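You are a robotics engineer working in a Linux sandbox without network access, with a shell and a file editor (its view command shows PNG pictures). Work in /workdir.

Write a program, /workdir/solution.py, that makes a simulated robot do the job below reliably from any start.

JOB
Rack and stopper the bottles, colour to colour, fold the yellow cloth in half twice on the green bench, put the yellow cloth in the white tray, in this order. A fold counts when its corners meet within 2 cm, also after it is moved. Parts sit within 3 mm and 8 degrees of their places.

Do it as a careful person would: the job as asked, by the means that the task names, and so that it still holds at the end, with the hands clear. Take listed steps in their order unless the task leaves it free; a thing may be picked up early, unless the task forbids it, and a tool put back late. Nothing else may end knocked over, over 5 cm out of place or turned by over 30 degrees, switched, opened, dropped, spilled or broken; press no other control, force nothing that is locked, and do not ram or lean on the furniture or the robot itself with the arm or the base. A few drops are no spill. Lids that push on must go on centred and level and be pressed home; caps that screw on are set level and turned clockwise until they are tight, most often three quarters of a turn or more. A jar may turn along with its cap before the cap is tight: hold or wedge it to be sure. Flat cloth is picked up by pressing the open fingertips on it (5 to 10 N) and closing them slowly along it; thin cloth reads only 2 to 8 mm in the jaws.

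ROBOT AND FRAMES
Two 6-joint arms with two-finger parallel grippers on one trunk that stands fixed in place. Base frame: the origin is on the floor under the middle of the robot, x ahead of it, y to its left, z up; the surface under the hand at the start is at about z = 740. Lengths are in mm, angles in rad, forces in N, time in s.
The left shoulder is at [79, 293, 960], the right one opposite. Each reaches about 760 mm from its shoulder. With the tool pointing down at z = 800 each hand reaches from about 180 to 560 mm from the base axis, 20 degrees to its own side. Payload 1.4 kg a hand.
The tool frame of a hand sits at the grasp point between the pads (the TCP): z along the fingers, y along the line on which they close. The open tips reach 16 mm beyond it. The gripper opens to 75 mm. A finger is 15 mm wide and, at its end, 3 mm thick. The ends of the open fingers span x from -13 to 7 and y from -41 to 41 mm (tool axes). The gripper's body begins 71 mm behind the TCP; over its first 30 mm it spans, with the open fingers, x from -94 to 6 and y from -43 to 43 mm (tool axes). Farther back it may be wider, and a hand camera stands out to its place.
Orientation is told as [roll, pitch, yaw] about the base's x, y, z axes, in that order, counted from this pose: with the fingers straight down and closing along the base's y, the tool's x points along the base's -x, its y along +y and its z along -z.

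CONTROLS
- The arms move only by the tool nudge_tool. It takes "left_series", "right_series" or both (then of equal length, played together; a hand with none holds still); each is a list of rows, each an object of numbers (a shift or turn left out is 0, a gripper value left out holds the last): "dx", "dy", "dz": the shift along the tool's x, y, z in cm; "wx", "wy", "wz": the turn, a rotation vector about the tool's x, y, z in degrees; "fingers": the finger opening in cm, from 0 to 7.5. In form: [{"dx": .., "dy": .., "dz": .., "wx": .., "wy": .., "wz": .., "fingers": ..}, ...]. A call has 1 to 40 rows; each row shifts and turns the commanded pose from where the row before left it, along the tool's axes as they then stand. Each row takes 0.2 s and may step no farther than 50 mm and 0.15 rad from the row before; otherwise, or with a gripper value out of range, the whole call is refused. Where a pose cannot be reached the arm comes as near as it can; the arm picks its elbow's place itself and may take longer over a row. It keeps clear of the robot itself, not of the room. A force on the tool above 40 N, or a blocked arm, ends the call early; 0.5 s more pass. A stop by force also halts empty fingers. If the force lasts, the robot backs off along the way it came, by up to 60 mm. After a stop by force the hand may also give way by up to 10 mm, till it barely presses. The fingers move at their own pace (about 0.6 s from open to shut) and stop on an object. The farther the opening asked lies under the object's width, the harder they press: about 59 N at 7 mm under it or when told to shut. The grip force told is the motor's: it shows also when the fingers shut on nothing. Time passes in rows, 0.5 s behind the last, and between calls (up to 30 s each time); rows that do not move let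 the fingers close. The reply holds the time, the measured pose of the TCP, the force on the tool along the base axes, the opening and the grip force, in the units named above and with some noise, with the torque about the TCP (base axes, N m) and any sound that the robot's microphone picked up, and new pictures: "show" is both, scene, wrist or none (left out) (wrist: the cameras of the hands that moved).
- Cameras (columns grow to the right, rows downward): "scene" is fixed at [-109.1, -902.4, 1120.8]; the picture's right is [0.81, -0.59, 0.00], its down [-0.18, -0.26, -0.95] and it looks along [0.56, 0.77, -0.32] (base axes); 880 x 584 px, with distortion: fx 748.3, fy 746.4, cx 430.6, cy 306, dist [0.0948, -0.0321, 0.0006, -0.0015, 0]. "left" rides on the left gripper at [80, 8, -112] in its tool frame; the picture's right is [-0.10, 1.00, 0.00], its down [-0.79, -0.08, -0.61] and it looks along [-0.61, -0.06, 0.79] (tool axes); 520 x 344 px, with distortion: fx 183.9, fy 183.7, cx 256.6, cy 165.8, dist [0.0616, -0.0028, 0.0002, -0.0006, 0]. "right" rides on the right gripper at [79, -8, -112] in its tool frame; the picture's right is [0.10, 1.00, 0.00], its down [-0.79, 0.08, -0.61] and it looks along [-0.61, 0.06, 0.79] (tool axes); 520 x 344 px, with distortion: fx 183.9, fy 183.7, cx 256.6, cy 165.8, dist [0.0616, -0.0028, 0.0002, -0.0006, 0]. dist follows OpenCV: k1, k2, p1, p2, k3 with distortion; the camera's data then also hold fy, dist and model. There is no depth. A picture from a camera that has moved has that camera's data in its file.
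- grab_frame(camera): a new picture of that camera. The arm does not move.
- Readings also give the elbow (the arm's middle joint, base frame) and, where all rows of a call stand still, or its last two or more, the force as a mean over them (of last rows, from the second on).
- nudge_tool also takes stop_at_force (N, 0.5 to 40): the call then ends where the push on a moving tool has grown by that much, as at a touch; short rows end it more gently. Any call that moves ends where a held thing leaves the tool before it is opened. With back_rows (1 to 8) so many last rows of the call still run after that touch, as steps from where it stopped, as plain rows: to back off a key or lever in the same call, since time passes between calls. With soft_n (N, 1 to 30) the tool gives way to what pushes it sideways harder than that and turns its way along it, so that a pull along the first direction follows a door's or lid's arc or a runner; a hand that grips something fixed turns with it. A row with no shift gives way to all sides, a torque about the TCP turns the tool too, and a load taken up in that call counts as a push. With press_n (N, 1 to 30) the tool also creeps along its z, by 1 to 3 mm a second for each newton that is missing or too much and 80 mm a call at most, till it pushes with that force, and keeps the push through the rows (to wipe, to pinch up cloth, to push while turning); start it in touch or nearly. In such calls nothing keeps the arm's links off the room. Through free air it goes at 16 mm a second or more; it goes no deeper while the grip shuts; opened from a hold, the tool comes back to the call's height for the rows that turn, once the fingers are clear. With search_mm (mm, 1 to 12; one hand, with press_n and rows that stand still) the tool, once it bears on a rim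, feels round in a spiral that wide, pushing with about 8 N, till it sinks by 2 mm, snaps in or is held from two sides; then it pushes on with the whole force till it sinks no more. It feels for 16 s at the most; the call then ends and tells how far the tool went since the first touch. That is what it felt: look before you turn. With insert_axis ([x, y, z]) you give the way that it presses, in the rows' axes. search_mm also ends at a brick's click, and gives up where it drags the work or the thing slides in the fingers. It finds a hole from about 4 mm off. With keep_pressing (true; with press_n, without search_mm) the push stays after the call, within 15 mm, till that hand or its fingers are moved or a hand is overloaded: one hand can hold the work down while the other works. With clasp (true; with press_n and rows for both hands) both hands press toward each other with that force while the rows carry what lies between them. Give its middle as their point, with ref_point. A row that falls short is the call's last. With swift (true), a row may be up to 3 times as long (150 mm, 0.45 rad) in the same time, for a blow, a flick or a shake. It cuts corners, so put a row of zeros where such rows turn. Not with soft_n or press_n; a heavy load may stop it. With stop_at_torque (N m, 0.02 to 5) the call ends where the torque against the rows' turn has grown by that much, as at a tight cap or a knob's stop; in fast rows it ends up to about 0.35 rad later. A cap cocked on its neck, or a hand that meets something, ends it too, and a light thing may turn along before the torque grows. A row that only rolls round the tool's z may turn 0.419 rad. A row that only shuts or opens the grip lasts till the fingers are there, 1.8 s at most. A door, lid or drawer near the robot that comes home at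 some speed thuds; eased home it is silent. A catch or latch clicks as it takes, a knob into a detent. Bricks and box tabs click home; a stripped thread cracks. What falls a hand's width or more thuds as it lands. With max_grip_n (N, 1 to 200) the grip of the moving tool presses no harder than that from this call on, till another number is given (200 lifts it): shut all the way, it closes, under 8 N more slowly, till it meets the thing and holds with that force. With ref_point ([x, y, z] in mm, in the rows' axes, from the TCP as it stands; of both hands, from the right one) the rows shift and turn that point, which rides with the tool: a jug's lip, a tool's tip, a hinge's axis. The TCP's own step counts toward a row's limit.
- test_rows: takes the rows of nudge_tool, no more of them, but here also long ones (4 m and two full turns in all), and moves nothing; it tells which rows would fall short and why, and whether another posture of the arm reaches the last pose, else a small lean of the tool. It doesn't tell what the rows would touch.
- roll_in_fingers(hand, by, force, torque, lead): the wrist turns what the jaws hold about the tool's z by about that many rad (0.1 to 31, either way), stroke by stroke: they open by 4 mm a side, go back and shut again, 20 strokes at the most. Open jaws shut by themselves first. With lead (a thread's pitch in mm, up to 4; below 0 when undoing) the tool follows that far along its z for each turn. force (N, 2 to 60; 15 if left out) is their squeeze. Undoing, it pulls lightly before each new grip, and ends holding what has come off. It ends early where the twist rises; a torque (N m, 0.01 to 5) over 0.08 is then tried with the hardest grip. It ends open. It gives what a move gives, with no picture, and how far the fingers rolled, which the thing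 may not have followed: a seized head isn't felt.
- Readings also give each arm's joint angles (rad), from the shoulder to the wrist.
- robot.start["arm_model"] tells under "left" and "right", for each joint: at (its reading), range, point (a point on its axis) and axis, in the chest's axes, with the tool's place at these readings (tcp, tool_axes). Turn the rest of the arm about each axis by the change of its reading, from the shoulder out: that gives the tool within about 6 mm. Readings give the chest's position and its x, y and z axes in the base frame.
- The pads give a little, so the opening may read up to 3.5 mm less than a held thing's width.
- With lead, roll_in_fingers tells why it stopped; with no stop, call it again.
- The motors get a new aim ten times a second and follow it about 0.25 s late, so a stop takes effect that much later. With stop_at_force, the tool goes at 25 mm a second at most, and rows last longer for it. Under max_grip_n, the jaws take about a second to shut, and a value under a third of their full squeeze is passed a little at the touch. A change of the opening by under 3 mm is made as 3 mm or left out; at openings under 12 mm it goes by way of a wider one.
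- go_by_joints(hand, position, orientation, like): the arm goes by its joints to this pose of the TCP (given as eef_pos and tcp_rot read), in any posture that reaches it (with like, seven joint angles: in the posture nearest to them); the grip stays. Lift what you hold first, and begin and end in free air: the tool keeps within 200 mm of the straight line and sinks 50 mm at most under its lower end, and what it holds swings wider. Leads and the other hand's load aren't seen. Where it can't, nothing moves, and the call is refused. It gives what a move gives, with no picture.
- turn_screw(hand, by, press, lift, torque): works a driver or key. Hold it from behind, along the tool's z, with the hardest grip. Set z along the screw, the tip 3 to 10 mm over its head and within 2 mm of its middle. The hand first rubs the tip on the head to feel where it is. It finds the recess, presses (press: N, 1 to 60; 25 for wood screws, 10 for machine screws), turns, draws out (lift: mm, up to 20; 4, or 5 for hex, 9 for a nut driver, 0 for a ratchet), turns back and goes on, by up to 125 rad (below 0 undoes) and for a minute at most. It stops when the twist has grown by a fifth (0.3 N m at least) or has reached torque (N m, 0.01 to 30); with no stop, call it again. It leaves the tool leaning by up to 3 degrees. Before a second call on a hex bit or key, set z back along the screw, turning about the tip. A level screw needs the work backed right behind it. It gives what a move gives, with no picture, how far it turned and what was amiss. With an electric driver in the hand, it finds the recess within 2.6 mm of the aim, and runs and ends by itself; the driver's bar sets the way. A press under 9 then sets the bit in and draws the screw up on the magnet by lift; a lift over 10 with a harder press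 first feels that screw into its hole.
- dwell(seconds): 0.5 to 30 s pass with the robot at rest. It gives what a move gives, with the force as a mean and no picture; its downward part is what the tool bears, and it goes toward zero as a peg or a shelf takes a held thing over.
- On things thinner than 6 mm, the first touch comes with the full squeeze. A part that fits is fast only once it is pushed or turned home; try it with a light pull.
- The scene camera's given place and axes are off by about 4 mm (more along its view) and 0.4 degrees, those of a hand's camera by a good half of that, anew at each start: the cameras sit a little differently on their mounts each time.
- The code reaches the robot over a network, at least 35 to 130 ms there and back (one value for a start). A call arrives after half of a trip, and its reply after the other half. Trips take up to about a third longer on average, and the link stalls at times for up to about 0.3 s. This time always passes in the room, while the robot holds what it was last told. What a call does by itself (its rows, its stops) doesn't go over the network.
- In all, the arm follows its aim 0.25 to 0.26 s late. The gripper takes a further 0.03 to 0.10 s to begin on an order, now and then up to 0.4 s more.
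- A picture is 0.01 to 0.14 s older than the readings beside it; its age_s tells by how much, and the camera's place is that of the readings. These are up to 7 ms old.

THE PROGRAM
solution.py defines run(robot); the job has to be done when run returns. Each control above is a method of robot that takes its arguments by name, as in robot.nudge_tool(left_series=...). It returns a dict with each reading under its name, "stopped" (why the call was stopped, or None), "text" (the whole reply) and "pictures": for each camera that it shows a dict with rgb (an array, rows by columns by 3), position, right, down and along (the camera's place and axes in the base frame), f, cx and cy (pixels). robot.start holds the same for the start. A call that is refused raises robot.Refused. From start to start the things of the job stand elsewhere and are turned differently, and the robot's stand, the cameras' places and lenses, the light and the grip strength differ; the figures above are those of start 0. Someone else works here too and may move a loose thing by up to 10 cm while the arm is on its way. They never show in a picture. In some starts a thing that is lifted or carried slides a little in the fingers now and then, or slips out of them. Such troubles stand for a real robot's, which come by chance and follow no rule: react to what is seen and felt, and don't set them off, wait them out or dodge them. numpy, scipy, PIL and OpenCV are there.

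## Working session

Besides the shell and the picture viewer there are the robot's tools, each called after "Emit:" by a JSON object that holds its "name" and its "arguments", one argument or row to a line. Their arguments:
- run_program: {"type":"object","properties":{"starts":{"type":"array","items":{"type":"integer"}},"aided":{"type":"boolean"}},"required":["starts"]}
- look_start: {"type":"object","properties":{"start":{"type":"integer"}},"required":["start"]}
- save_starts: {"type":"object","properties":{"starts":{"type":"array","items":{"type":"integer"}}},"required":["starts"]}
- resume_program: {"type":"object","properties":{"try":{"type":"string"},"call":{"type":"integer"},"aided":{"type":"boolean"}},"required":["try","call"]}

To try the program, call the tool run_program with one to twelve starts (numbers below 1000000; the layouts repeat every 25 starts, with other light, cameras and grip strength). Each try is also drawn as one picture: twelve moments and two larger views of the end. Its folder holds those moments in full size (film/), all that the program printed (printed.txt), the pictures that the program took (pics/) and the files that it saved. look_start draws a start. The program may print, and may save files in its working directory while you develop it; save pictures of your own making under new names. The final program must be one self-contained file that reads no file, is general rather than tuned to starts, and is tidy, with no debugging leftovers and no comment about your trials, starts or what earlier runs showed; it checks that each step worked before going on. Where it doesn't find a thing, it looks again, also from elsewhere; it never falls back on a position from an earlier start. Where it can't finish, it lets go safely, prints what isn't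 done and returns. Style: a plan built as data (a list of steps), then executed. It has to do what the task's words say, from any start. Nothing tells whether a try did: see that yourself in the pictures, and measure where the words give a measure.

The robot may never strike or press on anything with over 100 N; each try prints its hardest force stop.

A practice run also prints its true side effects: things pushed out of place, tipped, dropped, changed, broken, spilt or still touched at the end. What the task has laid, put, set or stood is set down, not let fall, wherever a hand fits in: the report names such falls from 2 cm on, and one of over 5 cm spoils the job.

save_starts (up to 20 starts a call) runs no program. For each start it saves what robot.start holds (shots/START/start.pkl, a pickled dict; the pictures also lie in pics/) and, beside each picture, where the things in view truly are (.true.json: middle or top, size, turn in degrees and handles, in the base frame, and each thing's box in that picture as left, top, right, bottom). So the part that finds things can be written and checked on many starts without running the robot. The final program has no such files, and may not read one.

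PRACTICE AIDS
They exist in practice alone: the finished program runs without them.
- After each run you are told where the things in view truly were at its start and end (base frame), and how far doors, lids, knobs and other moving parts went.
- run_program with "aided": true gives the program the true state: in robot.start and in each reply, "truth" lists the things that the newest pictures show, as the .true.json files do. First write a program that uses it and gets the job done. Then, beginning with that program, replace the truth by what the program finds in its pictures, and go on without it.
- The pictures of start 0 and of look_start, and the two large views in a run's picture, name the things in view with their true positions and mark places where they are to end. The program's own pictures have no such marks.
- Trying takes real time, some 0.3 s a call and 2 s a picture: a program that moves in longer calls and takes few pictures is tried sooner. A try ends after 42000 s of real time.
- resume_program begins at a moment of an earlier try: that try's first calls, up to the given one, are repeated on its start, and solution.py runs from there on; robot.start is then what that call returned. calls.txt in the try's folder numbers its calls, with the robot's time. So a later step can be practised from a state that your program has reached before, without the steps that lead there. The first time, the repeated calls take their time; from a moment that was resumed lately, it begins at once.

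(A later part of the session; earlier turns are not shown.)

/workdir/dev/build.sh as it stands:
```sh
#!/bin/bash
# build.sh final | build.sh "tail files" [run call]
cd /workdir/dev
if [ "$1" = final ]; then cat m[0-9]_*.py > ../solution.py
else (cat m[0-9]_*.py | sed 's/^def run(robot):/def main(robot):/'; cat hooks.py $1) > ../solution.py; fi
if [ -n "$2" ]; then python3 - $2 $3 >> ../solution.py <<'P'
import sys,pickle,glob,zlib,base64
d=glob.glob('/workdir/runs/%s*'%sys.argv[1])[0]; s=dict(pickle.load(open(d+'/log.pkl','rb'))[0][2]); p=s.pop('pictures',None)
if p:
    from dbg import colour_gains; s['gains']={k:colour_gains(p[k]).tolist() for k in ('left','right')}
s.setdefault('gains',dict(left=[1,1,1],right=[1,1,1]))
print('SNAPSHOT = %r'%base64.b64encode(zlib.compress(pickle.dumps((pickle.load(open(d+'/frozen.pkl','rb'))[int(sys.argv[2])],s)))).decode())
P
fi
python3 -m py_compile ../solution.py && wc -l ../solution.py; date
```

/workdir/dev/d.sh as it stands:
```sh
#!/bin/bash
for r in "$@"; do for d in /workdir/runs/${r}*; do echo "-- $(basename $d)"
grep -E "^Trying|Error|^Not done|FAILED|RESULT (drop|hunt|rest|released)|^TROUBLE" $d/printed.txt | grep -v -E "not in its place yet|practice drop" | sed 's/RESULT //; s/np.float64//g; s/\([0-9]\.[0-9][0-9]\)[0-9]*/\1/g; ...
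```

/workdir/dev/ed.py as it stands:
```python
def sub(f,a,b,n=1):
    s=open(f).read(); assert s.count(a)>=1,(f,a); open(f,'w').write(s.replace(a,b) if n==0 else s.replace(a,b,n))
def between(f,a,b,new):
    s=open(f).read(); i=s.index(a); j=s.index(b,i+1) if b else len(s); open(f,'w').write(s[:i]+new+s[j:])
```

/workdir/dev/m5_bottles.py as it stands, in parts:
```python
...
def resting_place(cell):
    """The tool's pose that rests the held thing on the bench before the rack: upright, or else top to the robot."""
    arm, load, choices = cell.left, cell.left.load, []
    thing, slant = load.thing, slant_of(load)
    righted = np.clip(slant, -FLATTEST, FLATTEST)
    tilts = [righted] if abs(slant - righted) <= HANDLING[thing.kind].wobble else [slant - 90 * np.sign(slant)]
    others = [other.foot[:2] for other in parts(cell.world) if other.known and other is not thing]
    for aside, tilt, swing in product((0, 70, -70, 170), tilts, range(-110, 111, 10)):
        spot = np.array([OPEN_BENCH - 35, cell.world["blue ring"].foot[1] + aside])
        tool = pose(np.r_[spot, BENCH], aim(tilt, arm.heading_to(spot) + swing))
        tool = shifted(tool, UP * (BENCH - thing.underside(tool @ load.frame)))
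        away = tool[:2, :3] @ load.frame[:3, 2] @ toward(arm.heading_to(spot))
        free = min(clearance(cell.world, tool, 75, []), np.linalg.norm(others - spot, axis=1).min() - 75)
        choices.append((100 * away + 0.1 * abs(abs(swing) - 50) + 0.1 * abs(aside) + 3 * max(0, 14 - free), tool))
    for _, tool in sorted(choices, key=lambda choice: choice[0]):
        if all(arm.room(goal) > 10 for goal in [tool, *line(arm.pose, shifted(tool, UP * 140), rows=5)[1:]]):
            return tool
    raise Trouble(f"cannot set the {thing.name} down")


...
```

Emit:
{"name": "run_program", "arguments": {
  "starts": [204,206,235,250,251,252,253,255,258,261],
  "aided": true
}}

```text
start 204: the program ran to its end; ended at 458 s after 207 calls; force stops 0; side effects: none; picture: runs/134_start204/film.png
truly, at the start (base frame, mm): bottle rack middle [440.0, 260.0, 753.0], turned -90.0 degrees; red density bottle middle [624.0, 176.0, 783.0], turned -89.0 degrees; red stopper middle [553.0, 247.0, 765.0], turned -89.0 degrees; blue density bottle middle [622.0, 320.0, 783.0], turned -89.0 degrees; blue stopper middle [554.0, 175.0, 765.0], turned -89.0 degrees; black density bottle middle [623.0, 248.0, 783.0], turned -89.0 degrees; black stopper middle [552.0, 319.0, 765.0], turned -89.0 degrees; yellow cloth middle [514.0, -60.0, 741.0], its own corners [[367.0, -226.0, 741.0], [664.0, -229.0, 742.0], [662.0, 110.0, 741.0], [364.0, 106.0, 746.0]], 100% lying open; green bench top [520.0, -60.0, 740.0], turned -90.0 degrees; cloth tray top [510.0, -390.0, 744.0], turned -90.0 degrees
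truly, at the end (base frame, mm): bottle rack middle [440.0, 260.0, 753.0], turned -90.0 degrees; red density bottle middle [446.0, 332.0, 789.0], turned 109.0 degrees; red stopper middle [552.0, 248.0, 765.0], turned -94.0 degrees; blue density bottle middle [622.0, 320.0, 783.0], turned -89.0 degrees; blue stopper middle [554.0, 175.0, 765.0], turned -89.0 degrees; black density bottle middle [623.0, 248.0, 783.0], turned -89.0 degrees; black stopper middle [552.0, 321.0, 765.0], turned -87.0 degrees; yellow cloth middle [514.0, -60.0, 741.0], its own corners [[367.0, -226.0, 741.0], [664.0, -229.0, 742.0], [662.0, 110.0, 741.0], [364.0, 106.0, 746.0]], 100% lying open; green bench top [520.0, -60.0, 740.0], turned -90.0 degrees; cloth tray top [510.0, -390.0, 744.0], turned -90.0 degrees; bottle tray middle [593.0, 248.0, 748.0], turned -89.0 degrees; white tray middle [510.0, -390.0, 752.0], turned -90.0 degrees

start 206: the program ran to its end; ended at 156 s after 74 calls; force stops 0; side effects: none; picture: runs/134_start206/film.png
truly, at the start (base frame, mm): bottle rack middle [440.0, 310.0, 753.0], turned -90.0 degrees; red density bottle middle [626.0, 231.0, 783.0], turned -89.0 degrees; red stopper middle [555.0, 303.0, 765.0], turned -89.0 degrees; blue density bottle middle [624.0, 375.0, 783.0], turned -89.0 degrees; blue stopper middle [556.0, 231.0, 765.0], turned -89.0 degrees; black density bottle middle [625.0, 303.0, 783.0], turned -89.0 degrees; black stopper middle [554.0, 375.0, 765.0], turned -89.0 degrees; yellow cloth middle [514.0, -10.0, 741.0], its own corners [[367.0, -176.0, 741.0], [664.0, -179.0, 742.0], [662.0, 160.0, 741.0], [364.0, 156.0, 746.0]], 100% lying open; green bench top [520.0, -10.0, 740.0], turned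 -90.0 degrees; cloth tray top [510.0, -340.0, 744.0], turned -90.0 degrees; bottle tray middle [595.0, 303.0, 748.0], turned -89.0 degrees; white tray middle [510.0, -340.0, 752.0], turned -90.0 degrees
truly, at the end (base frame, mm): bottle rack middle [440.0, 310.0, 753.0], turned -90.0 degrees; red density bottle middle [626.0, 231.0, 783.0], turned -89.0 degrees; red stopper middle [555.0, 303.0, 765.0], turned -89.0 degrees; blue density bottle middle [444.0, 310.0, 789.0], turned -20.0 degrees; blue stopper middle [556.0, 231.0, 765.0], turned -89.0 degrees; black density bottle middle [625.0, 303.0, 783.0], turned -89.0 degrees; black stopper middle [554.0, 375.0, 765.0], turned -94.0 degrees; yellow cloth middle [514.0, -10.0, 741.0], its own corners [[367.0, -176.0, 741.0], [664.0, -179.0, 742.0], [662.0, 160.0, 741.0], [364.0, 156.0, 746.0]], 100% lying open; green bench top [520.0, -10.0, 740.0], turned -90.0 degrees; cloth tray top [510.0, -340.0, 744.0], turned -90.0 degrees; bottle tray middle [595.0, 303.0, 748.0], turned -89.0 degrees; white tray middle [510.0, -340.0, 752.0], turned -90.0 degrees; density bottle leaflet middle [794.0, 33.0, 873.0], turned -89.0 degrees

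start 235: the program ran to its end; ended at 1115 s after 461 calls; force stops 0; side effects: none; picture: runs/134_start235/film.png
truly, at the start (base frame, mm): bottle rack middle [440.0, 260.0, 753.0], turned -90.0 degrees; red density bottle middle [639.0, 187.0, 783.0], turned -89.0 degrees; red stopper middle [567.0, 257.0, 765.0], turned -89.0 degrees; blue density bottle middle [635.0, 331.0, 783.0], turned -89.0 degrees; blue stopper middle [569.0, 185.0, 765.0], turned -89.0 degrees; black density bottle middle [637.0, 259.0, 783.0], turned -89.0 degrees; black stopper middle [565.0, 329.0, 765.0], turned -89.0 degrees; yellow cloth middle [514.0, -60.0, 741.0], its own corners [[367.0, -226.0, 741.0], [664.0, -229.0, 742.0], [662.0, 110.0, 741.0], [364.0, 106.0, 746.0]], 100% lying open; green bench top [520.0, -60.0, 740.0], turned -90.0 degrees; cloth tray top [510.0, -390.0, 744.0], turned -90.0 degrees
truly, at the end (base frame, mm): bottle rack middle [440.0, 260.0, 753.0], turned -90.0 degrees; red density bottle middle [445.0, 331.0, 789.0], turned -28.0 degrees; red stopper middle [348.0, 260.0, 748.0], turned -97.0 degrees; blue density bottle middle [635.0, 331.0, 783.0], turned -89.0 degrees; blue stopper middle [569.0, 186.0, 765.0], turned -89.0 degrees; black density bottle middle [637.0, 259.0, 783.0], turned -89.0 degrees; black stopper middle [565.0, 329.0, 765.0], turned -89.0 degrees; yellow cloth middle [514.0, -60.0, 741.0], its own corners [[367.0, -226.0, 741.0], [664.0, -229.0, 742.0], [662.0, 110.0, 741.0], [364.0, 106.0, 746.0]], 100% lying open; green bench top [520.0, -60.0, 740.0], turned -90.0 degrees; cloth tray top [510.0, -390.0, 744.0], turned -90.0 degrees; white tray middle [510.0, -390.0, 752.0], turned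 -90.0 degrees; bottle tray middle [607.0, 259.0, 748.0], turned -89.0 degrees

start 250: the program ran to its end; ended at 341 s after 156 calls; force stops 0; side effects: none; picture: runs/134_start250/film.png
truly, at the start (base frame, mm): bottle rack middle [440.0, 160.0, 753.0], turned -90.0 degrees; red density bottle middle [638.0, 95.0, 783.0], turned -90.0 degrees; red stopper middle [569.0, 167.0, 765.0], turned -90.0 degrees; blue density bottle middle [639.0, 239.0, 783.0], turned -90.0 degrees; blue stopper middle [568.0, 95.0, 765.0], turned -90.0 degrees; black density bottle middle [639.0, 167.0, 783.0], turned -90.0 degrees; black stopper middle [569.0, 239.0, 765.0], turned -90.0 degrees; yellow cloth middle [514.0, -160.0, 741.0], its own corners [[367.0, -326.0, 741.0], [664.0, -329.0, 742.0], [662.0, 10.0, 741.0], [364.0, 6.0, 746.0]], 100% lying open; green bench top [520.0, -160.0, 740.0], turned -90.0 degrees; cloth tray top [510.0, -490.0, 744.0], turned -90.0 degrees
truly, at the end (base frame, mm): bottle rack middle [440.0, 160.0, 753.0], turned -90.0 degrees; red density bottle middle [638.0, 95.0, 783.0], turned -90.0 degrees; red stopper middle [570.0, 167.0, 765.0], turned -94.0 degrees; blue density bottle middle [445.0, 159.0, 789.0], turned 25.0 degrees; blue stopper middle [568.0, 95.0, 765.0], turned -90.0 degrees; black density bottle middle [639.0, 167.0, 783.0], turned -90.0 degrees; black stopper middle [569.0, 239.0, 765.0], turned -90.0 degrees; yellow cloth middle [514.0, -160.0, 741.0], its own corners [[367.0, -326.0, 741.0], [664.0, -329.0, 742.0], [662.0, 10.0, 741.0], [364.0, 6.0, 746.0]], 100% lying open; green bench top [520.0, -160.0, 740.0], turned -90.0 degrees; cloth tray top [510.0, -490.0, 744.0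], turned -90.0 degrees; bottle tray middle [609.0, 167.0, 748.0], turned -90.0 degrees; white tray middle [510.0, -490.0, 752.0], turned -90.0 degrees

start 251: the program ran to its end; ended at 320 s after 144 calls; force stops 0; side effects: none; picture: runs/134_start251/film.png
truly, at the start (base frame, mm): bottle rack middle [440.0, 310.0, 753.0], turned -90.0 degrees; red density bottle middle [626.0, 237.0, 783.0], turned -90.0 degrees; red stopper middle [556.0, 309.0, 765.0], turned -90.0 degrees; blue density bottle middle [626.0, 381.0, 783.0], turned -90.0 degrees; blue stopper middle [556.0, 237.0, 765.0], turned -90.0 degrees; black density bottle middle [626.0, 309.0, 783.0], turned -90.0 degrees; black stopper middle [556.0, 381.0, 765.0], turned -90.0 degrees; yellow cloth middle [514.0, -10.0, 741.0], its own corners [[367.0, -176.0, 741.0], [664.0, -179.0, 742.0], [662.0, 160.0, 741.0], [364.0, 156.0, 746.0]], 100% lying open; green bench top [520.0, -10.0, 740.0], turned -90.0 degrees; cloth tray top [510.0, -340.0, 744.0], turned -90.0 degrees; white tray middle [510.0, -340.0, 752.0], turned -90.0 degrees
truly, at the end (base frame, mm): bottle rack middle [440.0, 310.0, 753.0], turned -90.0 degrees; red density bottle middle [626.0, 237.0, 783.0], turned -90.0 degrees; red stopper middle [556.0, 309.0, 765.0], turned -90.0 degrees; blue density bottle middle [445.0, 309.0, 789.0], turned -102.0 degrees; blue stopper middle [556.0, 237.0, 765.0], turned -90.0 degrees; black density bottle middle [626.0, 309.0, 783.0], turned -90.0 degrees; yellow cloth middle [514.0, -10.0, 741.0], its own corners [[367.0, -176.0, 741.0], [664.0, -179.0, 742.0], [662.0, 160.0, 741.0], [364.0, 156.0, 746.0]], 100% lying open; green bench top [520.0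, -10.0, 740.0], turned -90.0 degrees; cloth tray top [510.0, -340.0, 744.0], turned -90.0 degrees; bottle tray middle [596.0, 309.0, 748.0], turned -90.0 degrees; white tray middle [510.0, -340.0, 752.0], turned -90.0 degrees

start 252: the program ran to its end; ended at 158 s after 77 calls; force stops 0; side effects: none; picture: runs/134_start252/film.png
truly, at the start (base frame, mm): bottle rack middle [440.0, 260.0, 753.0], turned -90.0 degrees; red density bottle middle [637.0, 177.0, 783.0], turned -90.0 degrees; red stopper middle [568.0, 249.0, 765.0], turned -90.0 degrees; blue density bottle middle [638.0, 321.0, 783.0], turned -90.0 degrees; blue stopper middle [567.0, 177.0, 765.0], turned -90.0 degrees; black density bottle middle [638.0, 249.0, 783.0], turned -90.0 degrees; black stopper middle [568.0, 321.0, 765.0], turned -90.0 degrees; yellow cloth middle [514.0, -60.0, 741.0], its own corners [[367.0, -226.0, 741.0], [664.0, -229.0, 742.0], [662.0, 110.0, 741.0], [364.0, 106.0, 746.0]], 100% lying open; green bench top [520.0, -60.0, 740.0], turned -90.0 degrees; cloth tray top [510.0, -390.0, 744.0], turned -90.0 degrees; white tray middle [510.0, -390.0, 752.0], turned -90.0 degrees
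truly, at the end (base frame, mm): bottle rack middle [440.0, 260.0, 753.0], turned -90.0 degrees; red density bottle middle [445.0, 331.0, 789.0], turned -29.0 degrees; red stopper middle [568.0, 249.0, 765.0], turned -90.0 degrees; blue density bottle middle [638.0, 321.0, 783.0], turned -90.0 degrees; blue stopper middle [567.0, 177.0, 765.0], turned -90.0 degrees; black density bottle middle [638.0, 249.0, 783.0], turned -90.0 degrees; black stopper middle [568.0, 321.0, 765.0], turned -90.0 degrees; yellow cloth middle [514.0, -60.0, 741.0], its own corners [[367.0, -226.0, 741.0], [664.0, -229.0, 742.0], [662.0, 110.0, 741.0], [364.0, 106.0, 746.0]], 100% lying open; green bench top [520.0, -60.0, 740.0], turned -90.0 degrees; cloth tray top [510.0, -390.0, 744.0], turned -90.0 degrees; bottle tray middle [608.0, 249.0, 748.0], turned -90.0 degrees; white tray middle [510.0, -390.0, 752.0], turned -90.0 degrees

start 253: the program ran to its end; ended at 215 s after 104 calls; force stops 0; side effects: none; picture: runs/134_start253/film.png
truly, at the start (base frame, mm): bottle rack middle [440.0, 210.0, 753.0], turned -90.0 degrees; red density bottle middle [641.0, 131.0, 783.0], turned -86.0 degrees; red stopper middle [566.0, 198.0, 765.0], turned -86.0 degrees; blue density bottle middle [631.0, 275.0, 783.0], turned -86.0 degrees; blue stopper middle [571.0, 126.0, 765.0], turned -86.0 degrees; black density bottle middle [636.0, 203.0, 783.0], turned -86.0 degrees; black stopper middle [561.0, 270.0, 765.0], turned -86.0 degrees; yellow cloth middle [514.0, -110.0, 741.0], its own corners [[367.0, -276.0, 741.0], [664.0, -279.0, 742.0], [662.0, 60.0, 741.0], [364.0, 56.0, 746.0]], 100% lying open; green bench top [520.0, -110.0, 740.0], turned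 -90.0 degrees; cloth tray top [510.0, -440.0, 744.0], turned -90.0 degrees
truly, at the end (base frame, mm): bottle rack middle [440.0, 210.0, 753.0], turned -90.0 degrees; red density bottle middle [641.0, 131.0, 783.0], turned -86.0 degrees; red stopper middle [568.0, 197.0, 765.0], turned -92.0 degrees; blue density bottle middle [446.0, 210.0, 789.0], turned -104.0 degrees; blue stopper middle [571.0, 126.0, 765.0], turned -86.0 degrees; black density bottle middle [636.0, 203.0, 783.0], turned -86.0 degrees; black stopper middle [561.0, 272.0, 765.0], turned -89.0 degrees; yellow cloth middle [514.0, -110.0, 741.0], its own corners [[367.0, -276.0, 741.0], [664.0, -279.0, 742.0], [662.0, 60.0, 741.0], [364.0, 56.0, 746.0]], 100% lying open; green bench top [520.0, -110.0, 740.0], turned -90.0 degrees; cloth tray top [510.0, -440.0, 744.0], turned -90.0 degrees; bottle tray middle [607.0, 201.0, 748.0], turned -86.0 degrees; white tray middle [510.0, -440.0, 752.0], turned -90.0 degrees

start 255: the program ran to its end; ended at 164 s after 79 calls; force stops 0; side effects: none; picture: runs/134_start255/film.png
truly, at the start (base frame, mm): bottle rack middle [440.0, 360.0, 753.0], turned -90.0 degrees; red density bottle middle [620.0, 288.0, 783.0], turned -90.0 degrees; red stopper middle [550.0, 360.0, 765.0], turned -90.0 degrees; blue density bottle middle [620.0, 432.0, 783.0], turned -90.0 degrees; blue stopper middle [550.0, 288.0, 765.0], turned -90.0 degrees; black density bottle middle [620.0, 360.0, 783.0], turned -90.0 degrees; black stopper middle [550.0, 432.0, 765.0], turned -90.0 degrees; yellow cloth middle [514.0, 40.0, 741.0], its own corners [[367.0, -126.0, 741.0], [664.0, -129.0, 742.0], [662.0, 210.0, 741.0], [364.0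, 206.0, 746.0]], 100% lying open; green bench top [520.0, 40.0, 740.0], turned -90.0 degrees; cloth tray top [510.0, -290.0, 744.0], turned -90.0 degrees; bottle tray middle [590.0, 360.0, 748.0], turned -90.0 degrees; white tray middle [510.0, -290.0, 752.0], turned -90.0 degrees
truly, at the end (base frame, mm): bottle rack middle [440.0, 360.0, 753.0], turned -90.0 degrees; red density bottle middle [445.0, 431.0, 789.0], turned -156.0 degrees; red stopper middle [550.0, 360.0, 765.0], turned -90.0 degrees; blue density bottle middle [620.0, 432.0, 783.0], turned -90.0 degrees; blue stopper middle [550.0, 288.0, 765.0], turned -90.0 degrees; black density bottle middle [620.0, 360.0, 783.0], turned -90.0 degrees; black stopper middle [550.0, 432.0, 765.0], turned -90.0 degrees; yellow cloth middle [514.0, 40.0, 741.0], its own corners [[367.0, -126.0, 741.0], [664.0, -129.0, 742.0], [662.0, 210.0, 741.0], [364.0, 206.0, 746.0]], 100% lying open; green bench top [520.0, 40.0, 740.0], turned -90.0 degrees; cloth tray top [510.0, -290.0, 744.0], turned -90.0 degrees; bottle tray middle [590.0, 360.0, 748.0], turned -90.0 degrees; white tray middle [510.0, -290.0, 752.0], turned -90.0 degrees

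start 258: the program ran to its end; ended at 1518 s after 662 calls; force stops 0; side effects: none; picture: runs/134_start258/film.png
truly, at the start (base frame, mm): bottle rack middle [440.0, 210.0, 753.0], turned -90.0 degrees; red density bottle middle [632.0, 119.0, 783.0], turned -90.0 degrees; red stopper middle [562.0, 191.0, 765.0], turned -90.0 degrees; blue density bottle middle [631.0, 263.0, 783.0], turned -90.0 degrees; blue stopper middle [562.0, 119.0, 765.0], turned -90.0 degrees; black density bottle middle [632.0, 191.0, 783.0], turned -90.0 degrees; black stopper middle [561.0, 263.0, 765.0], turned -90.0 degrees; yellow cloth middle [514.0, -110.0, 741.0], its own corners [[367.0, -276.0, 741.0], [664.0, -279.0, 742.0], [662.0, 60.0, 741.0], [364.0, 56.0, 746.0]], 100% lying open; green bench top [520.0, -110.0, 740.0], turned -90.0 degrees; cloth tray top [510.0, -440.0, 744.0], turned -90.0 degrees
truly, at the end (base frame, mm): bottle rack middle [440.0, 210.0, 753.0], turned -90.0 degrees; red density bottle middle [444.0, 282.0, 789.0], turned -46.0 degrees; red stopper middle [345.0, 212.0, 748.0], turned 74.0 degrees; blue density bottle middle [631.0, 263.0, 783.0], turned -90.0 degrees; blue stopper middle [562.0, 119.0, 765.0], turned -90.0 degrees; black density bottle middle [632.0, 191.0, 783.0], turned -90.0 degrees; black stopper middle [561.0, 263.0, 765.0], turned -90.0 degrees; yellow cloth middle [514.0, -110.0, 741.0], its own corners [[367.0, -276.0, 741.0], [664.0, -279.0, 742.0], [662.0, 60.0, 741.0], [364.0, 56.0, 746.0]], 100% lying open; green bench top [520.0, -110.0, 740.0], turned -90.0 degrees; cloth tray top [510.0, -440.0, 744.0], turned -90.0 degrees; bottle tray middle [602.0, 191.0, 748.0], turned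 -90.0 degrees; white tray middle [510.0, -440.0, 752.0], turned -90.0 degrees

start 261: the program ran to its end; ended at 319 s after 144 calls; force stops 0; side effects: none; picture: runs/134_start261/film.png
truly, at the start (base frame, mm): bottle rack middle [440.0, 260.0, 753.0], turned -90.0 degrees; red density bottle middle [630.0, 167.0, 783.0], turned -89.0 degrees; red stopper middle [559.0, 238.0, 765.0], turned -89.0 degrees; blue density bottle middle [627.0, 311.0, 783.0], turned -89.0 degrees; blue stopper middle [560.0, 166.0, 765.0], turned -89.0 degrees; black density bottle middle [629.0, 239.0, 783.0], turned -89.0 degrees; black stopper middle [557.0, 310.0, 765.0], turned -89.0 degrees; yellow cloth middle [514.0, -60.0, 741.0], its own corners [[367.0, -226.0, 741.0], [664.0, -229.0, 742.0], [662.0, 110.0, 741.0], [364.0, 106.0, 746.0]], 100% lying open; green bench top [520.0, -60.0, 740.0], turned -90.0 degrees; cloth tray top [510.0, -390.0, 744.0], turned -90.0 degrees
truly, at the end (base frame, mm): bottle rack middle [440.0, 260.0, 753.0], turned -90.0 degrees; red density bottle middle [630.0, 167.0, 783.0], turned -89.0 degrees; red stopper middle [558.0, 238.0, 765.0], turned -93.0 degrees; blue density bottle middle [445.0, 261.0, 789.0], turned -143.0 degrees; blue stopper middle [560.0, 166.0, 765.0], turned -89.0 degrees; black density bottle middle [629.0, 239.0, 783.0], turned -89.0 degrees; black stopper middle [558.0, 309.0, 765.0], turned -86.0 degrees; yellow cloth middle [514.0, -60.0, 741.0], its own corners [[367.0, -226.0, 741.0], [664.0, -229.0, 742.0], [662.0, 110.0, 741.0], [364.0, 106.0, 746.0]], 100% lying open; green bench top [520.0, -60.0, 740.0], turned -90.0 degrees; cloth tray top [510.0, -390.0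, 744.0], turned -90.0 degrees; bottle tray middle [599.0, 238.0, 748.0], turned -89.0 degrees; white tray middle [510.0, -390.0, 752.0], turned -90.0 degrees
```

```bash
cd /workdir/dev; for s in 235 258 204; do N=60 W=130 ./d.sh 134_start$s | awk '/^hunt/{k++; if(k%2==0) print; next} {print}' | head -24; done
```

```text
-- 134_start235
drop {'red stopper': 0.66}
released red bottle True [ 1.3 -0.6 10. ] TRUE [ 0. 1. 16.] tilt 0
hunt red stopper seed [500. 342.] score 0.67 tilt 90 dir 169 mid [502. 343. 749.] ([501.0, 342.0, 750.0], 79)
rest slant -90 lean 90 dir -180 at [371. 261. 748.]
hunt red stopper seed [345. 260.] score 0.87 tilt 90 dir -177 mid [346. 260. 750.] ([346.0, 258.0, 748.0], 91)
TROUBLE a move fell short
Trying to stopper the red bottle: a move fell short.
hunt red stopper seed [345. 260.] score 0.89 tilt 90 dir -177 mid [347. 260. 749.] ([346.0, 258.0, 748.0], 91)
TROUBLE a move fell short
Trying to stopper the red bottle: a move fell short.
hunt red stopper seed [345. 260.] score 0.89 tilt 90 dir -177 mid [347. 259. 749.] ([346.0, 258.0, 748.0], 91)
rest slant -90 lean 90 dir 172 at [371. 257. 748.]
hunt red stopper seed [349. 262.] score 0.88 tilt 90 dir 174 mid [350. 262. 750.] ([350.0, 261.0, 748.0], 91)
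rest slant -90 lean 90 dir 171 at [368. 257. 748.]
hunt red stopper seed [347. 261.] score 0.89 tilt 90 dir 172 mid [348. 261. 750.] ([348.0, 260.0, 748.0], 91)
rest slant -90 lean 90 dir 171 at [370. 257. 748.]
hunt red stopper seed [350. 261.] score 0.86 tilt 90 dir 172 mid [352. 261. 749.] ([351.0, 260.0, 748.0], 91)
rest slant -90 lean 90 dir 172 at [369. 257. 748.]
Trying to stopper the red bottle: the red stopper does not stand.
hunt red stopper seed [345. 261.] score 0.86 tilt 90 dir 170 mid [347. 260. 748.] ([346.0, 260.0, 748.0], 91)
rest slant -90 lean 90 dir 172 at [370. 257. 748.]
hunt red stopper seed [349. 261.] score 0.87 tilt 90 dir 174 mid [351. 261. 748.] ([350.0, 260.0, 748.0], 91)
rest slant -90 lean 90 dir 180 at [370. 261. 748.]
-- 134_start258
drop {'red stopper': 0.49}
released red bottle True [ 0.2 -0.4 10. ] TRUE [ 1. 0. 16.] tilt 0
hunt red stopper seed [545. 246.] score 0.70 tilt 90 dir -176 mid [545. 246. 753.] ([542.0, 246.0, 754.0], 105)
rest slant -67 lean 90 dir 168 at [373. 204. 748.]
hunt red stopper seed [349. 205.] score 0.73 tilt 90 dir 172 mid [350. 204. 749.] ([347.0, 206.0, 748.0], 91)
TROUBLE a move fell short
Trying to stopper the red bottle: a move fell short.
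hunt red stopper seed [349. 204.] score 0.74 tilt 90 dir 174 mid [350. 203. 749.] ([347.0, 206.0, 748.0], 91)
TROUBLE a move fell short
Trying to stopper the red bottle: a move fell short.
hunt red stopper seed [349. 204.] score 0.74 tilt 90 dir 172 mid [350. 203. 749.] ([347.0, 206.0, 748.0], 91)
rest slant -90 lean 90 dir 164 at [369. 202. 748.]
hunt red stopper seed [350. 207.] score 0.73 tilt 90 dir 163 mid [350. 207. 750.] ([347.0, 209.0, 748.0], 91)
rest slant -90 lean 90 dir 164 at [369. 202. 748.]
hunt red stopper seed [351. 207.] score 0.73 tilt 90 dir 162 mid [352. 206. 749.] ([348.0, 209.0, 748.0], 91)
rest slant -90 lean 90 dir 163 at [368. 202. 748.]
hunt red stopper seed [348. 208.] score 0.75 tilt 90 dir 163 mid [348. 208. 751.] ([345.0, 210.0, 748.0], 91)
rest slant -90 lean 90 dir 161 at [369. 201. 748.]
Trying to stopper the red bottle: the red stopper does not stand.
hunt red stopper seed [350. 208.] score 0.74 tilt 90 dir 162 mid [351. 207. 749.] ([347.0, 210.0, 748.0], 91)
rest slant -90 lean 90 dir 161 at [367. 202. 748.]
hunt red stopper seed [347. 209.] score 0.74 tilt 90 dir 160 mid [348. 209. 750.] ([344.0, 211.0, 748.0], 91)
rest slant -90 lean 90 dir 162 at [370. 201. 748.]
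-- 134_start204
drop {'red bottle': 0.49}
hunt red bottle seed [547. 283.] score 0.83 tilt 92 dir 137 mid [538. 297. 766.] ([538.0, 296.0, 766.0], 90)
rest slant -85 lean 90 dir 173 at [375. 256. 762.]
hunt red bottle seed [350. 259.] score 0.82 tilt 92 dir 176 mid [335. 260. 764.] ([335.0, 261.0, 763.0], 90)
rest slant -55 lean 7 dir 69 at [344. 260. 743.]
Trying to rack the red bottle: the red bottle slipped.
hunt red bottle seed [348. 171.] score 0.80 tilt 92 dir -92 mid [354. 158. 763.] ([354.0, 160.0, 763.0], 90)
rest slant 54 lean 6 dir 75 at [346. 263. 742.]
released red bottle True [ 1.3 -0. 10. ] TRUE [-1. 0. 16.] tilt 0
```

```bash
cd /workdir/dev; python3 - <<'P'
from ed import *
f='m5_bottles.py'
sub(f,'''upright, or else top to the robot."""''','''upright, or else lying crosswise."""''')
sub(f,'''        choices.append((100 * away + 0.1''','''        choices.append((100 * abs(away + 0.25) + 0.1''')
P
cat m6_cloth.py
```

```text
# ---------------------------------------------------------------- the cloth

TIP = np.array([5.0, 0.0, 16.0])
SINGLE_PINCH, DOUBLE_PINCH, SCOOP_OPENING = 42.0, 54.0, 36.0
TWO_LAYERS = 2.6
SIDE_INSET, HEM_INSET = 20.0, 39.0
PINCH_TILT, HANG_TILT, HANG_YAW, HANG_ROLL, SCOOP_TILT, SCOOP_ROLL = 10, 25, 13, 12, 15, 48
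EVERYTHING = ("ring", "bottle", "stopper", "tray", "corner")


def tip_at(point, height, tilt, heading, roll=0.0, tip=TIP):
    """The tool's pose with its fingertips over a point, this high over the bench."""
    axes = aim(tilt, heading, roll)
    return pose(np.r_[point[:2], BENCH + height] - axes @ tip, axes)


def tip_of(arm):
    return apply(arm.pose, TIP)


def cloth_size(world):
    """The cloth's depth away from the robot and its width."""
    near_right, far_right, far_left, near_left = world.cloth
    return np.linalg.norm([far_right + far_left - near_right - near_left,
                           near_left + far_left - near_right - far_right], axis=1) / 2


def cloth_heading(world):
    near_right, far_right, far_left, near_left = world.cloth
    return bearing(near_left + far_left - near_right - far_right) - 90


def find_tray(cell):
    """Find the white tray and look at it from several sides, which also tells how the right arm is off."""
    arm, tray = cell.right, cell.world["white tray"]
    cell.rise(arm, BENCH + 170)
    for y in (-380, -260, -480, -140):
        cell.move(arm, pose([400, y, BENCH + 210], aim(12, 0)), fingers=75)
        tray.known = False
        cell.look(arm, ["corner"])
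        cell.look(arm, ["tray"])
        if tray.seen:
            break
    else:
        raise Trouble("cannot find the white tray")
    for back, left, height, tilt, heading in ((110, -50, 150, 5, 40), (50, 70, 170, 20, -40), (120, 100, 190, 15, 15)):
        goal = pose(tray.foot + [-back, left, height], aim(tilt, heading))
        if arm.room(goal) > 8:
            cell.move(arm, goal)
            cell.look(arm, ["tray", "corner"])


def find_cloth(cell, arm, looks=1, corners=4):
    """Look at the cloth from one place after another until so many corners, the right ones first, were seen."""
    world, wanted = cell.world, cell.world.corners[:corners]
    for corner in world.corners:
        corner.sightings = 0
    cell.rise(arm, BENCH + 170)
    for ahead, aside in ((20, 0.3), (-10, 0), (50, 0.15), (-40, 0.45), (80, 0), (20, -0.15), (-70, 0.2), (20, 0.6)):
        x, y = world.cloth_edge
        spot = np.array([max(x + ahead, 255), y + aside * (arm.base[1] - y), BENCH + 190])
        goal = pose(spot, aim(20, 0, -np.clip((arm.base[1] - spot[1]) / 25, -15, 15)))
        if arm.room(goal) > 8:
            cell.move(arm, goal, fingers=12)
            rim = cell.look(arm, EVERYTHING).cloth_rim()[0]
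            if len(rim):
                world.cloth_rim = rim[:, :2]
                world.cloth_edge = rim[:, 0].min(), (rim[:, 1].min() + rim[:, 1].max()) / 2
            if all(corner.sightings >= looks for corner in wanted):
                return
    if not all(corner.sightings for corner in wanted):
        raise Trouble("cannot find the corners of the cloth")


def find_cloth_and_tray(cell):
    world = cell.world
    world.forget_cloth()
    world.cloth_edge = world.cloth_edge or tuple(world["blue ring"].foot[:2] - [70, 320])
    cell.park(cell.right)
    find_cloth(cell, cell.left)
    cell.park(cell.left)
    find_tray(cell)
    cell.park(cell.right)


def cloth_is(world, shares, tolerance):
    """Whether the cloth's depth and width are these shares of what they were when it lay open."""
    return np.all(np.abs(cloth_size(world) - world.flat_size * shares) < tolerance)


def check_flat(cell):
    """The cloth must lie open, as a rectangle."""
    world = cell.world
    if not (world.cloth_known and world["white tray"].sightings > 1):
        raise Trouble("the cloth or the tray was not found")
    near_right, far_right, far_left, near_left = world.cloth
    world.flat_size = cloth_size(world)
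    if np.linalg.norm(near_right + far_left - far_right - near_left) > 25 or world.flat_size.min() < 150:
        raise Trouble("the cloth does not lie open")


def check_halved(cell):
    find_cloth(cell, cell.right)
    if not cloth_is(cell.world, (0.5, 1), (14, 25)):
        raise Trouble("the cloth does not lie folded in half")


def check_quartered(cell):
    """The cloth must reach as far along the second crease, and away from it, as a quarter does."""
    world = cell.world
    find_cloth(cell, cell.right, looks=2, corners=2)
    heading = bearing(world.cloth[1] - world.cloth[0])
    size = np.array([np.linalg.norm(world.cloth[1] - world.cloth[0]),
                     np.percentile((world.cloth_rim - world.cloth[0]) @ toward(heading + 90), 85)])
    if np.any(np.abs(size - world.flat_size / 2) > 35):
        raise Trouble("the cloth does not lie folded in four")


def check_in_tray(cell):
    """All that is seen of the cloth must lie within the tray's rim."""
    arm, tray = cell.right, cell.world["white tray"]
    cell.rise(arm, BENCH + 170)
    spot = tray.foot + [-90, 20, 190]
    cell.move(arm, pose(spot, aim(15, 0)), fingers=12)
    rim = cell.look(arm, ["tray"]).cloth_rim(BENCH + TRAY_FLOOR + 5)[0]
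    inside = np.all(np.abs(apply(inverse(tray.frame), rim)[:, :2]) < TRAY_HALF, axis=1)
    if len(rim) < 100 or inside.mean() < 0.98:
        raise Trouble("the cloth does not lie within the tray")


def press_on(cell, spots, tilts, opening, force):
    """Set the open fingertips on the cloth and press; spots() tells each hand's point and heading."""
    world, arms = cell.world, list(tilts)
    drift = {arm: np.zeros(2) for arm in arms}

    def goals(height, roll=0):
        return {arm: tip_at(point - drift[arm], height, tilts[arm], heading, -roll * np.sin(np.radians(heading)))
                for arm, (point, heading) in spots().items() if arm in arms}

    for height, roll in ((130, 15), (70, 5), (30, 0)):
        cell.move_both(goals(height, roll), fingers=opening)
        cell.look_both(arms, EVERYTHING)
        if not world.cloth_known:
            raise Trouble("the cloth has moved")
    for attempt in range(8):
        cell.move_both(goals(10), step=10)
        cell.move_both(goals(1), step=4, free=False)
        cell.push(arms, force)
        for arm in arms:
            world.touch(arm, TIP, BENCH + 1.5, 1.5)
        cell.look_both(arms, ["corner"])
        misses = {arm: tip_of(arm)[:2] - point for arm, (point, _) in spots().items()}
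        arms = [arm for arm in arms if abs(misses[arm] @ arm.pose[:2, 1]) > 1.8 + 0.2 * attempt
                or np.linalg.norm(misses[arm]) > 7]
        if not arms:
            return cell.push(list(tilts), force)
        for arm in arms:
            drift[arm] += 0.6 * misses[arm]
        cell.push(arms, 0)
        cell.move_both({arm: shifted(arm.pose, UP * 25) for arm in arms}, step=10)
    raise Trouble("cannot set the fingers on the middle of the cloth")


def shut_on_cloth(cell, arms):
    """Shut the fingers; they must end with cloth between them."""
    for _ in range(3):
        with suppress(Trouble):
            cell.grip(arms, 0, rows=3, max_grip_n=200)
            break
    if not all(1.2 < arm.width < 9 for arm in arms):
        raise Trouble("the fingers did not get hold of the cloth")


def expect_cloth(cell, shares, tolerance):
    """Look for the cloth if it was handled since; it must lie as the step needs it."""
    if not cell.world.cloth_known:
        find_cloth(cell, cell.right)
    if not cloth_is(cell.world, shares, tolerance):
        raise Trouble("the cloth lies rumpled")


def fold_lengthwise(cell):
    """With both hands, lift the cloth by its middle line and lay it down with the crease toward the robot."""
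    world, left, right = cell.world, cell.left, cell.right

    def spots():
        near_right, far_right, far_left, near_left = world.cloth
        heading = cloth_heading(world)
        inward = SIDE_INSET * toward(heading + 90)
        return {left: ((near_left + far_left) / 2 - inward, heading - 90),
                right: ((near_right + far_right) / 2 + inward, heading + 90)}

    def course(arm, point, heading, tilt):
        side = 1 if arm is left else -1
        y = world.cloth[:, 1].mean() + side * span / 2
        return [tip_at(point, 30, tilt, heading), tip_at(point, 100, tilt, heading, 12 * side)] + [
            tip_at((x, y), height, tilt, -90 * side, roll * side) for x, height, roll in
            ((505, 160, 20), (505, 160, 20), (490, 132, 20), (440, 122, 20), (380, 90, 15), (290, 10, 0))]

    expect_cloth(cell, (1, 1), (45, 25))
    cell.park(left, right)
    span = cloth_size(world)[1] - 2 * SIDE_INSET
    tilts = {arm: arm.least_tilt(lambda tilt: course(arm, *spot, tilt)) for arm, spot in spots().items()}
    press_on(cell, spots, tilts, SINGLE_PINCH, 6)
    headings = {arm: heading for arm, (_, heading) in spots().items()}
    span = np.linalg.norm(tip_of(left) - tip_of(right))
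    courses = {arm: course(arm, tip_of(arm), headings[arm], tilts[arm]) for arm in tilts}
    world.forget_cloth()
    shut_on_cloth(cell, tilts)
    cell.push(tilts, 0)
    for station in zip(*courses.values()):
        cell.trace([dict(zip(courses, station))])
    cell.grip(tilts, 24)
    world.forget_cloth((5, 3, 3, 5))
    world.cloth_edge = tuple((tip_of(left) + tip_of(right))[:2] / 2)
    cell.move_both({arm: shifted(arm.pose, UP * 100) for arm in tilts}, step=12)
    cell.look_both(tilts, ["corner"])
    cell.park(left, right)


def fold_across(cell):
    """With the right hand, lift the doubled cloth by its middle and lay it down with the crease to the right."""
    world, arm = cell.world, cell.right

    def spots():
        heading = cloth_heading(world)
        return {arm: (world.cloth[1:3].mean(0) - HEM_INSET * toward(heading) + 2 * toward(heading + 90), heading)}

    cell.move(cell.left, pose([230, 480, BENCH + 200], aim(10, 30)))
    expect_cloth(cell, (0.5, 1), (20, 60))
    press_on(cell, spots, {arm: PINCH_TILT}, DOUBLE_PINCH, 7)
    raise_ridge(cell, arm)
    lay_across(cell, arm)


def raise_ridge(cell, arm):
    """Draw both layers up into a ridge; the fingers then only rest on the bench."""
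    with suppress(Trouble):
        cell.grip([arm], 24, rows=1, max_grip_n=200)
    cell.push([arm], 1)


def lay_across(cell, arm):
    world, heading = cell.world, cloth_heading(cell.world)
    world.forget_cloth((5, 3, 3, 5))
    shut_on_cloth(cell, [arm])
    if arm.width < TWO_LAYERS:
        with suppress(Trouble):
            cell.grip([arm], SINGLE_PINCH)
        raise Trouble("the fingers got hold of the upper layer only")
    cell.push([arm], 0)
    point = tip_of(arm)[:2]

    def hanging(left, height, yaw=-HANG_YAW):
        """The hand leans as the cloth wants to hang, so that no pleat forms, and rolls no more than it must."""
        poses = [tip_at(point + [0, left], height, HANG_TILT, yaw, roll) for roll in range(HANG_ROLL, 45, 3)]
        return next((goal for goal in poses if arm.room(goal) > 15), poses[-1])

    lift = [tip_at(point, 30, PINCH_TILT, heading), tip_at(point + [0, 20], 120, HANG_TILT, heading, 10),
            hanging(70, 198), hanging(160, 198), hanging(155, 188)]
    # The hanging ends skim the bench, the stiff first crease last, until they all trail; then the hand comes down.
    lay = [hanging(70, 160), hanging(-45, 118, HANG_YAW), tip_at(point - [0, 140], 12, PINCH_TILT, 4, 32)]
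    for stations in (lift, lay):
        cell.trace([{arm: station} for station in stations], step=9)
    cell.grip([arm], 24)
    world.forget_cloth((12, 9, 5, 7))
    world.cloth_edge = tuple(tip_of(arm)[:2] + [-75, 80])
    cell.rise(arm, BENCH + 125, step=12)


def scoop(cell, arm, foot, heading):
    """Slide the lower finger under the raised crease and shut the upper one on it."""
    def lower_tip(width):
        return TIP - [0, width / 2 + 3, 0]

    def at(back, height, width=SCOOP_OPENING):
        return tip_at(foot - back * toward(heading + 90), height, SCOOP_TILT, heading, SCOOP_ROLL, lower_tip(width))

    cell.move(arm, at(24, 50), fingers=SCOOP_OPENING)
    cell.move(arm, at(24, 8), step=10)
    cell.move(arm, at(24, 0), step=4, free=False)
    cell.push([arm], 3)
    cell.world.touch(arm, lower_tip(SCOOP_OPENING), BENCH, 0.5)
    cell.push([arm], 0)
    cell.move(arm, at(24, 8), step=4)
    cell.move(arm, at(17, 4), at(0, 2.7), step=4, free=False)
    widths = [*np.linspace(SCOOP_OPENING, 12, 8)[1:], 6, 0]
    postures, leads = arm.plan([at(0, 4 - 2 * width / SCOOP_OPENING, width) for width in widths for _ in range(2)])
    rows, arm.lead = arm.rows_to(postures, leads), leads[-1]
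    for row, width in zip(rows[::2], widths):
        row["fingers"] = width / 10
    cell.world.forget_cloth((12, 9, 5, 7))
    with suppress(Trouble):
        cell.send({arm: rows}, max_grip_n=200)
    shut_on_cloth(cell, [arm])


def lay_in_tray(cell):
    """Take the folded cloth by its crease and draw it over the rim into the tray."""
    world, arm, tray = cell.world, cell.right, cell.world["white tray"]
    if not all(corner.known for corner in world.corners[:2]):
        check_quartered(cell)
    near_right, far_right = world.cloth[:2]
    heading = bearing(far_right - near_right)
    foot = (near_right + far_right) / 2 + 8 * toward(heading + 90)
    along = (np.degrees(tray.place[3]) + 45) % 90 - 45

    def station(ahead, left, height, roll):
        point = tray.foot[:2] + ahead * toward(along) + left * toward(along + 90)
        tilt = arm.least_tilt(lambda tilt: [tip_at(point, height, tilt, along, roll)])
        return tip_at(point, height, max(tilt, SCOOP_TILT), along, roll)

    # The cloth never hangs free, which would let its inner layers sag; it trails into line with the tray.
    course = [tip_at(foot, 30, SCOOP_TILT, heading, SCOOP_ROLL), station(-30, 175, 52, 42), station(15, 135, 72, 35),
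              station(15, -10, 58, 30), station(5, -75, 22, 25)]
    scoop(cell, arm, foot, heading)
    for goal in course:
        cell.trace([{arm: goal}], step=10)
    cell.grip([arm], 26)
    world.forget_cloth((13, 13, 8, 8))
    cell.rise(arm, BENCH + 100, step=12)
```

```bash
cd /workdir/dev; ./build.sh ""
```

```text
2074 ../solution.py
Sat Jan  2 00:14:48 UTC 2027
```

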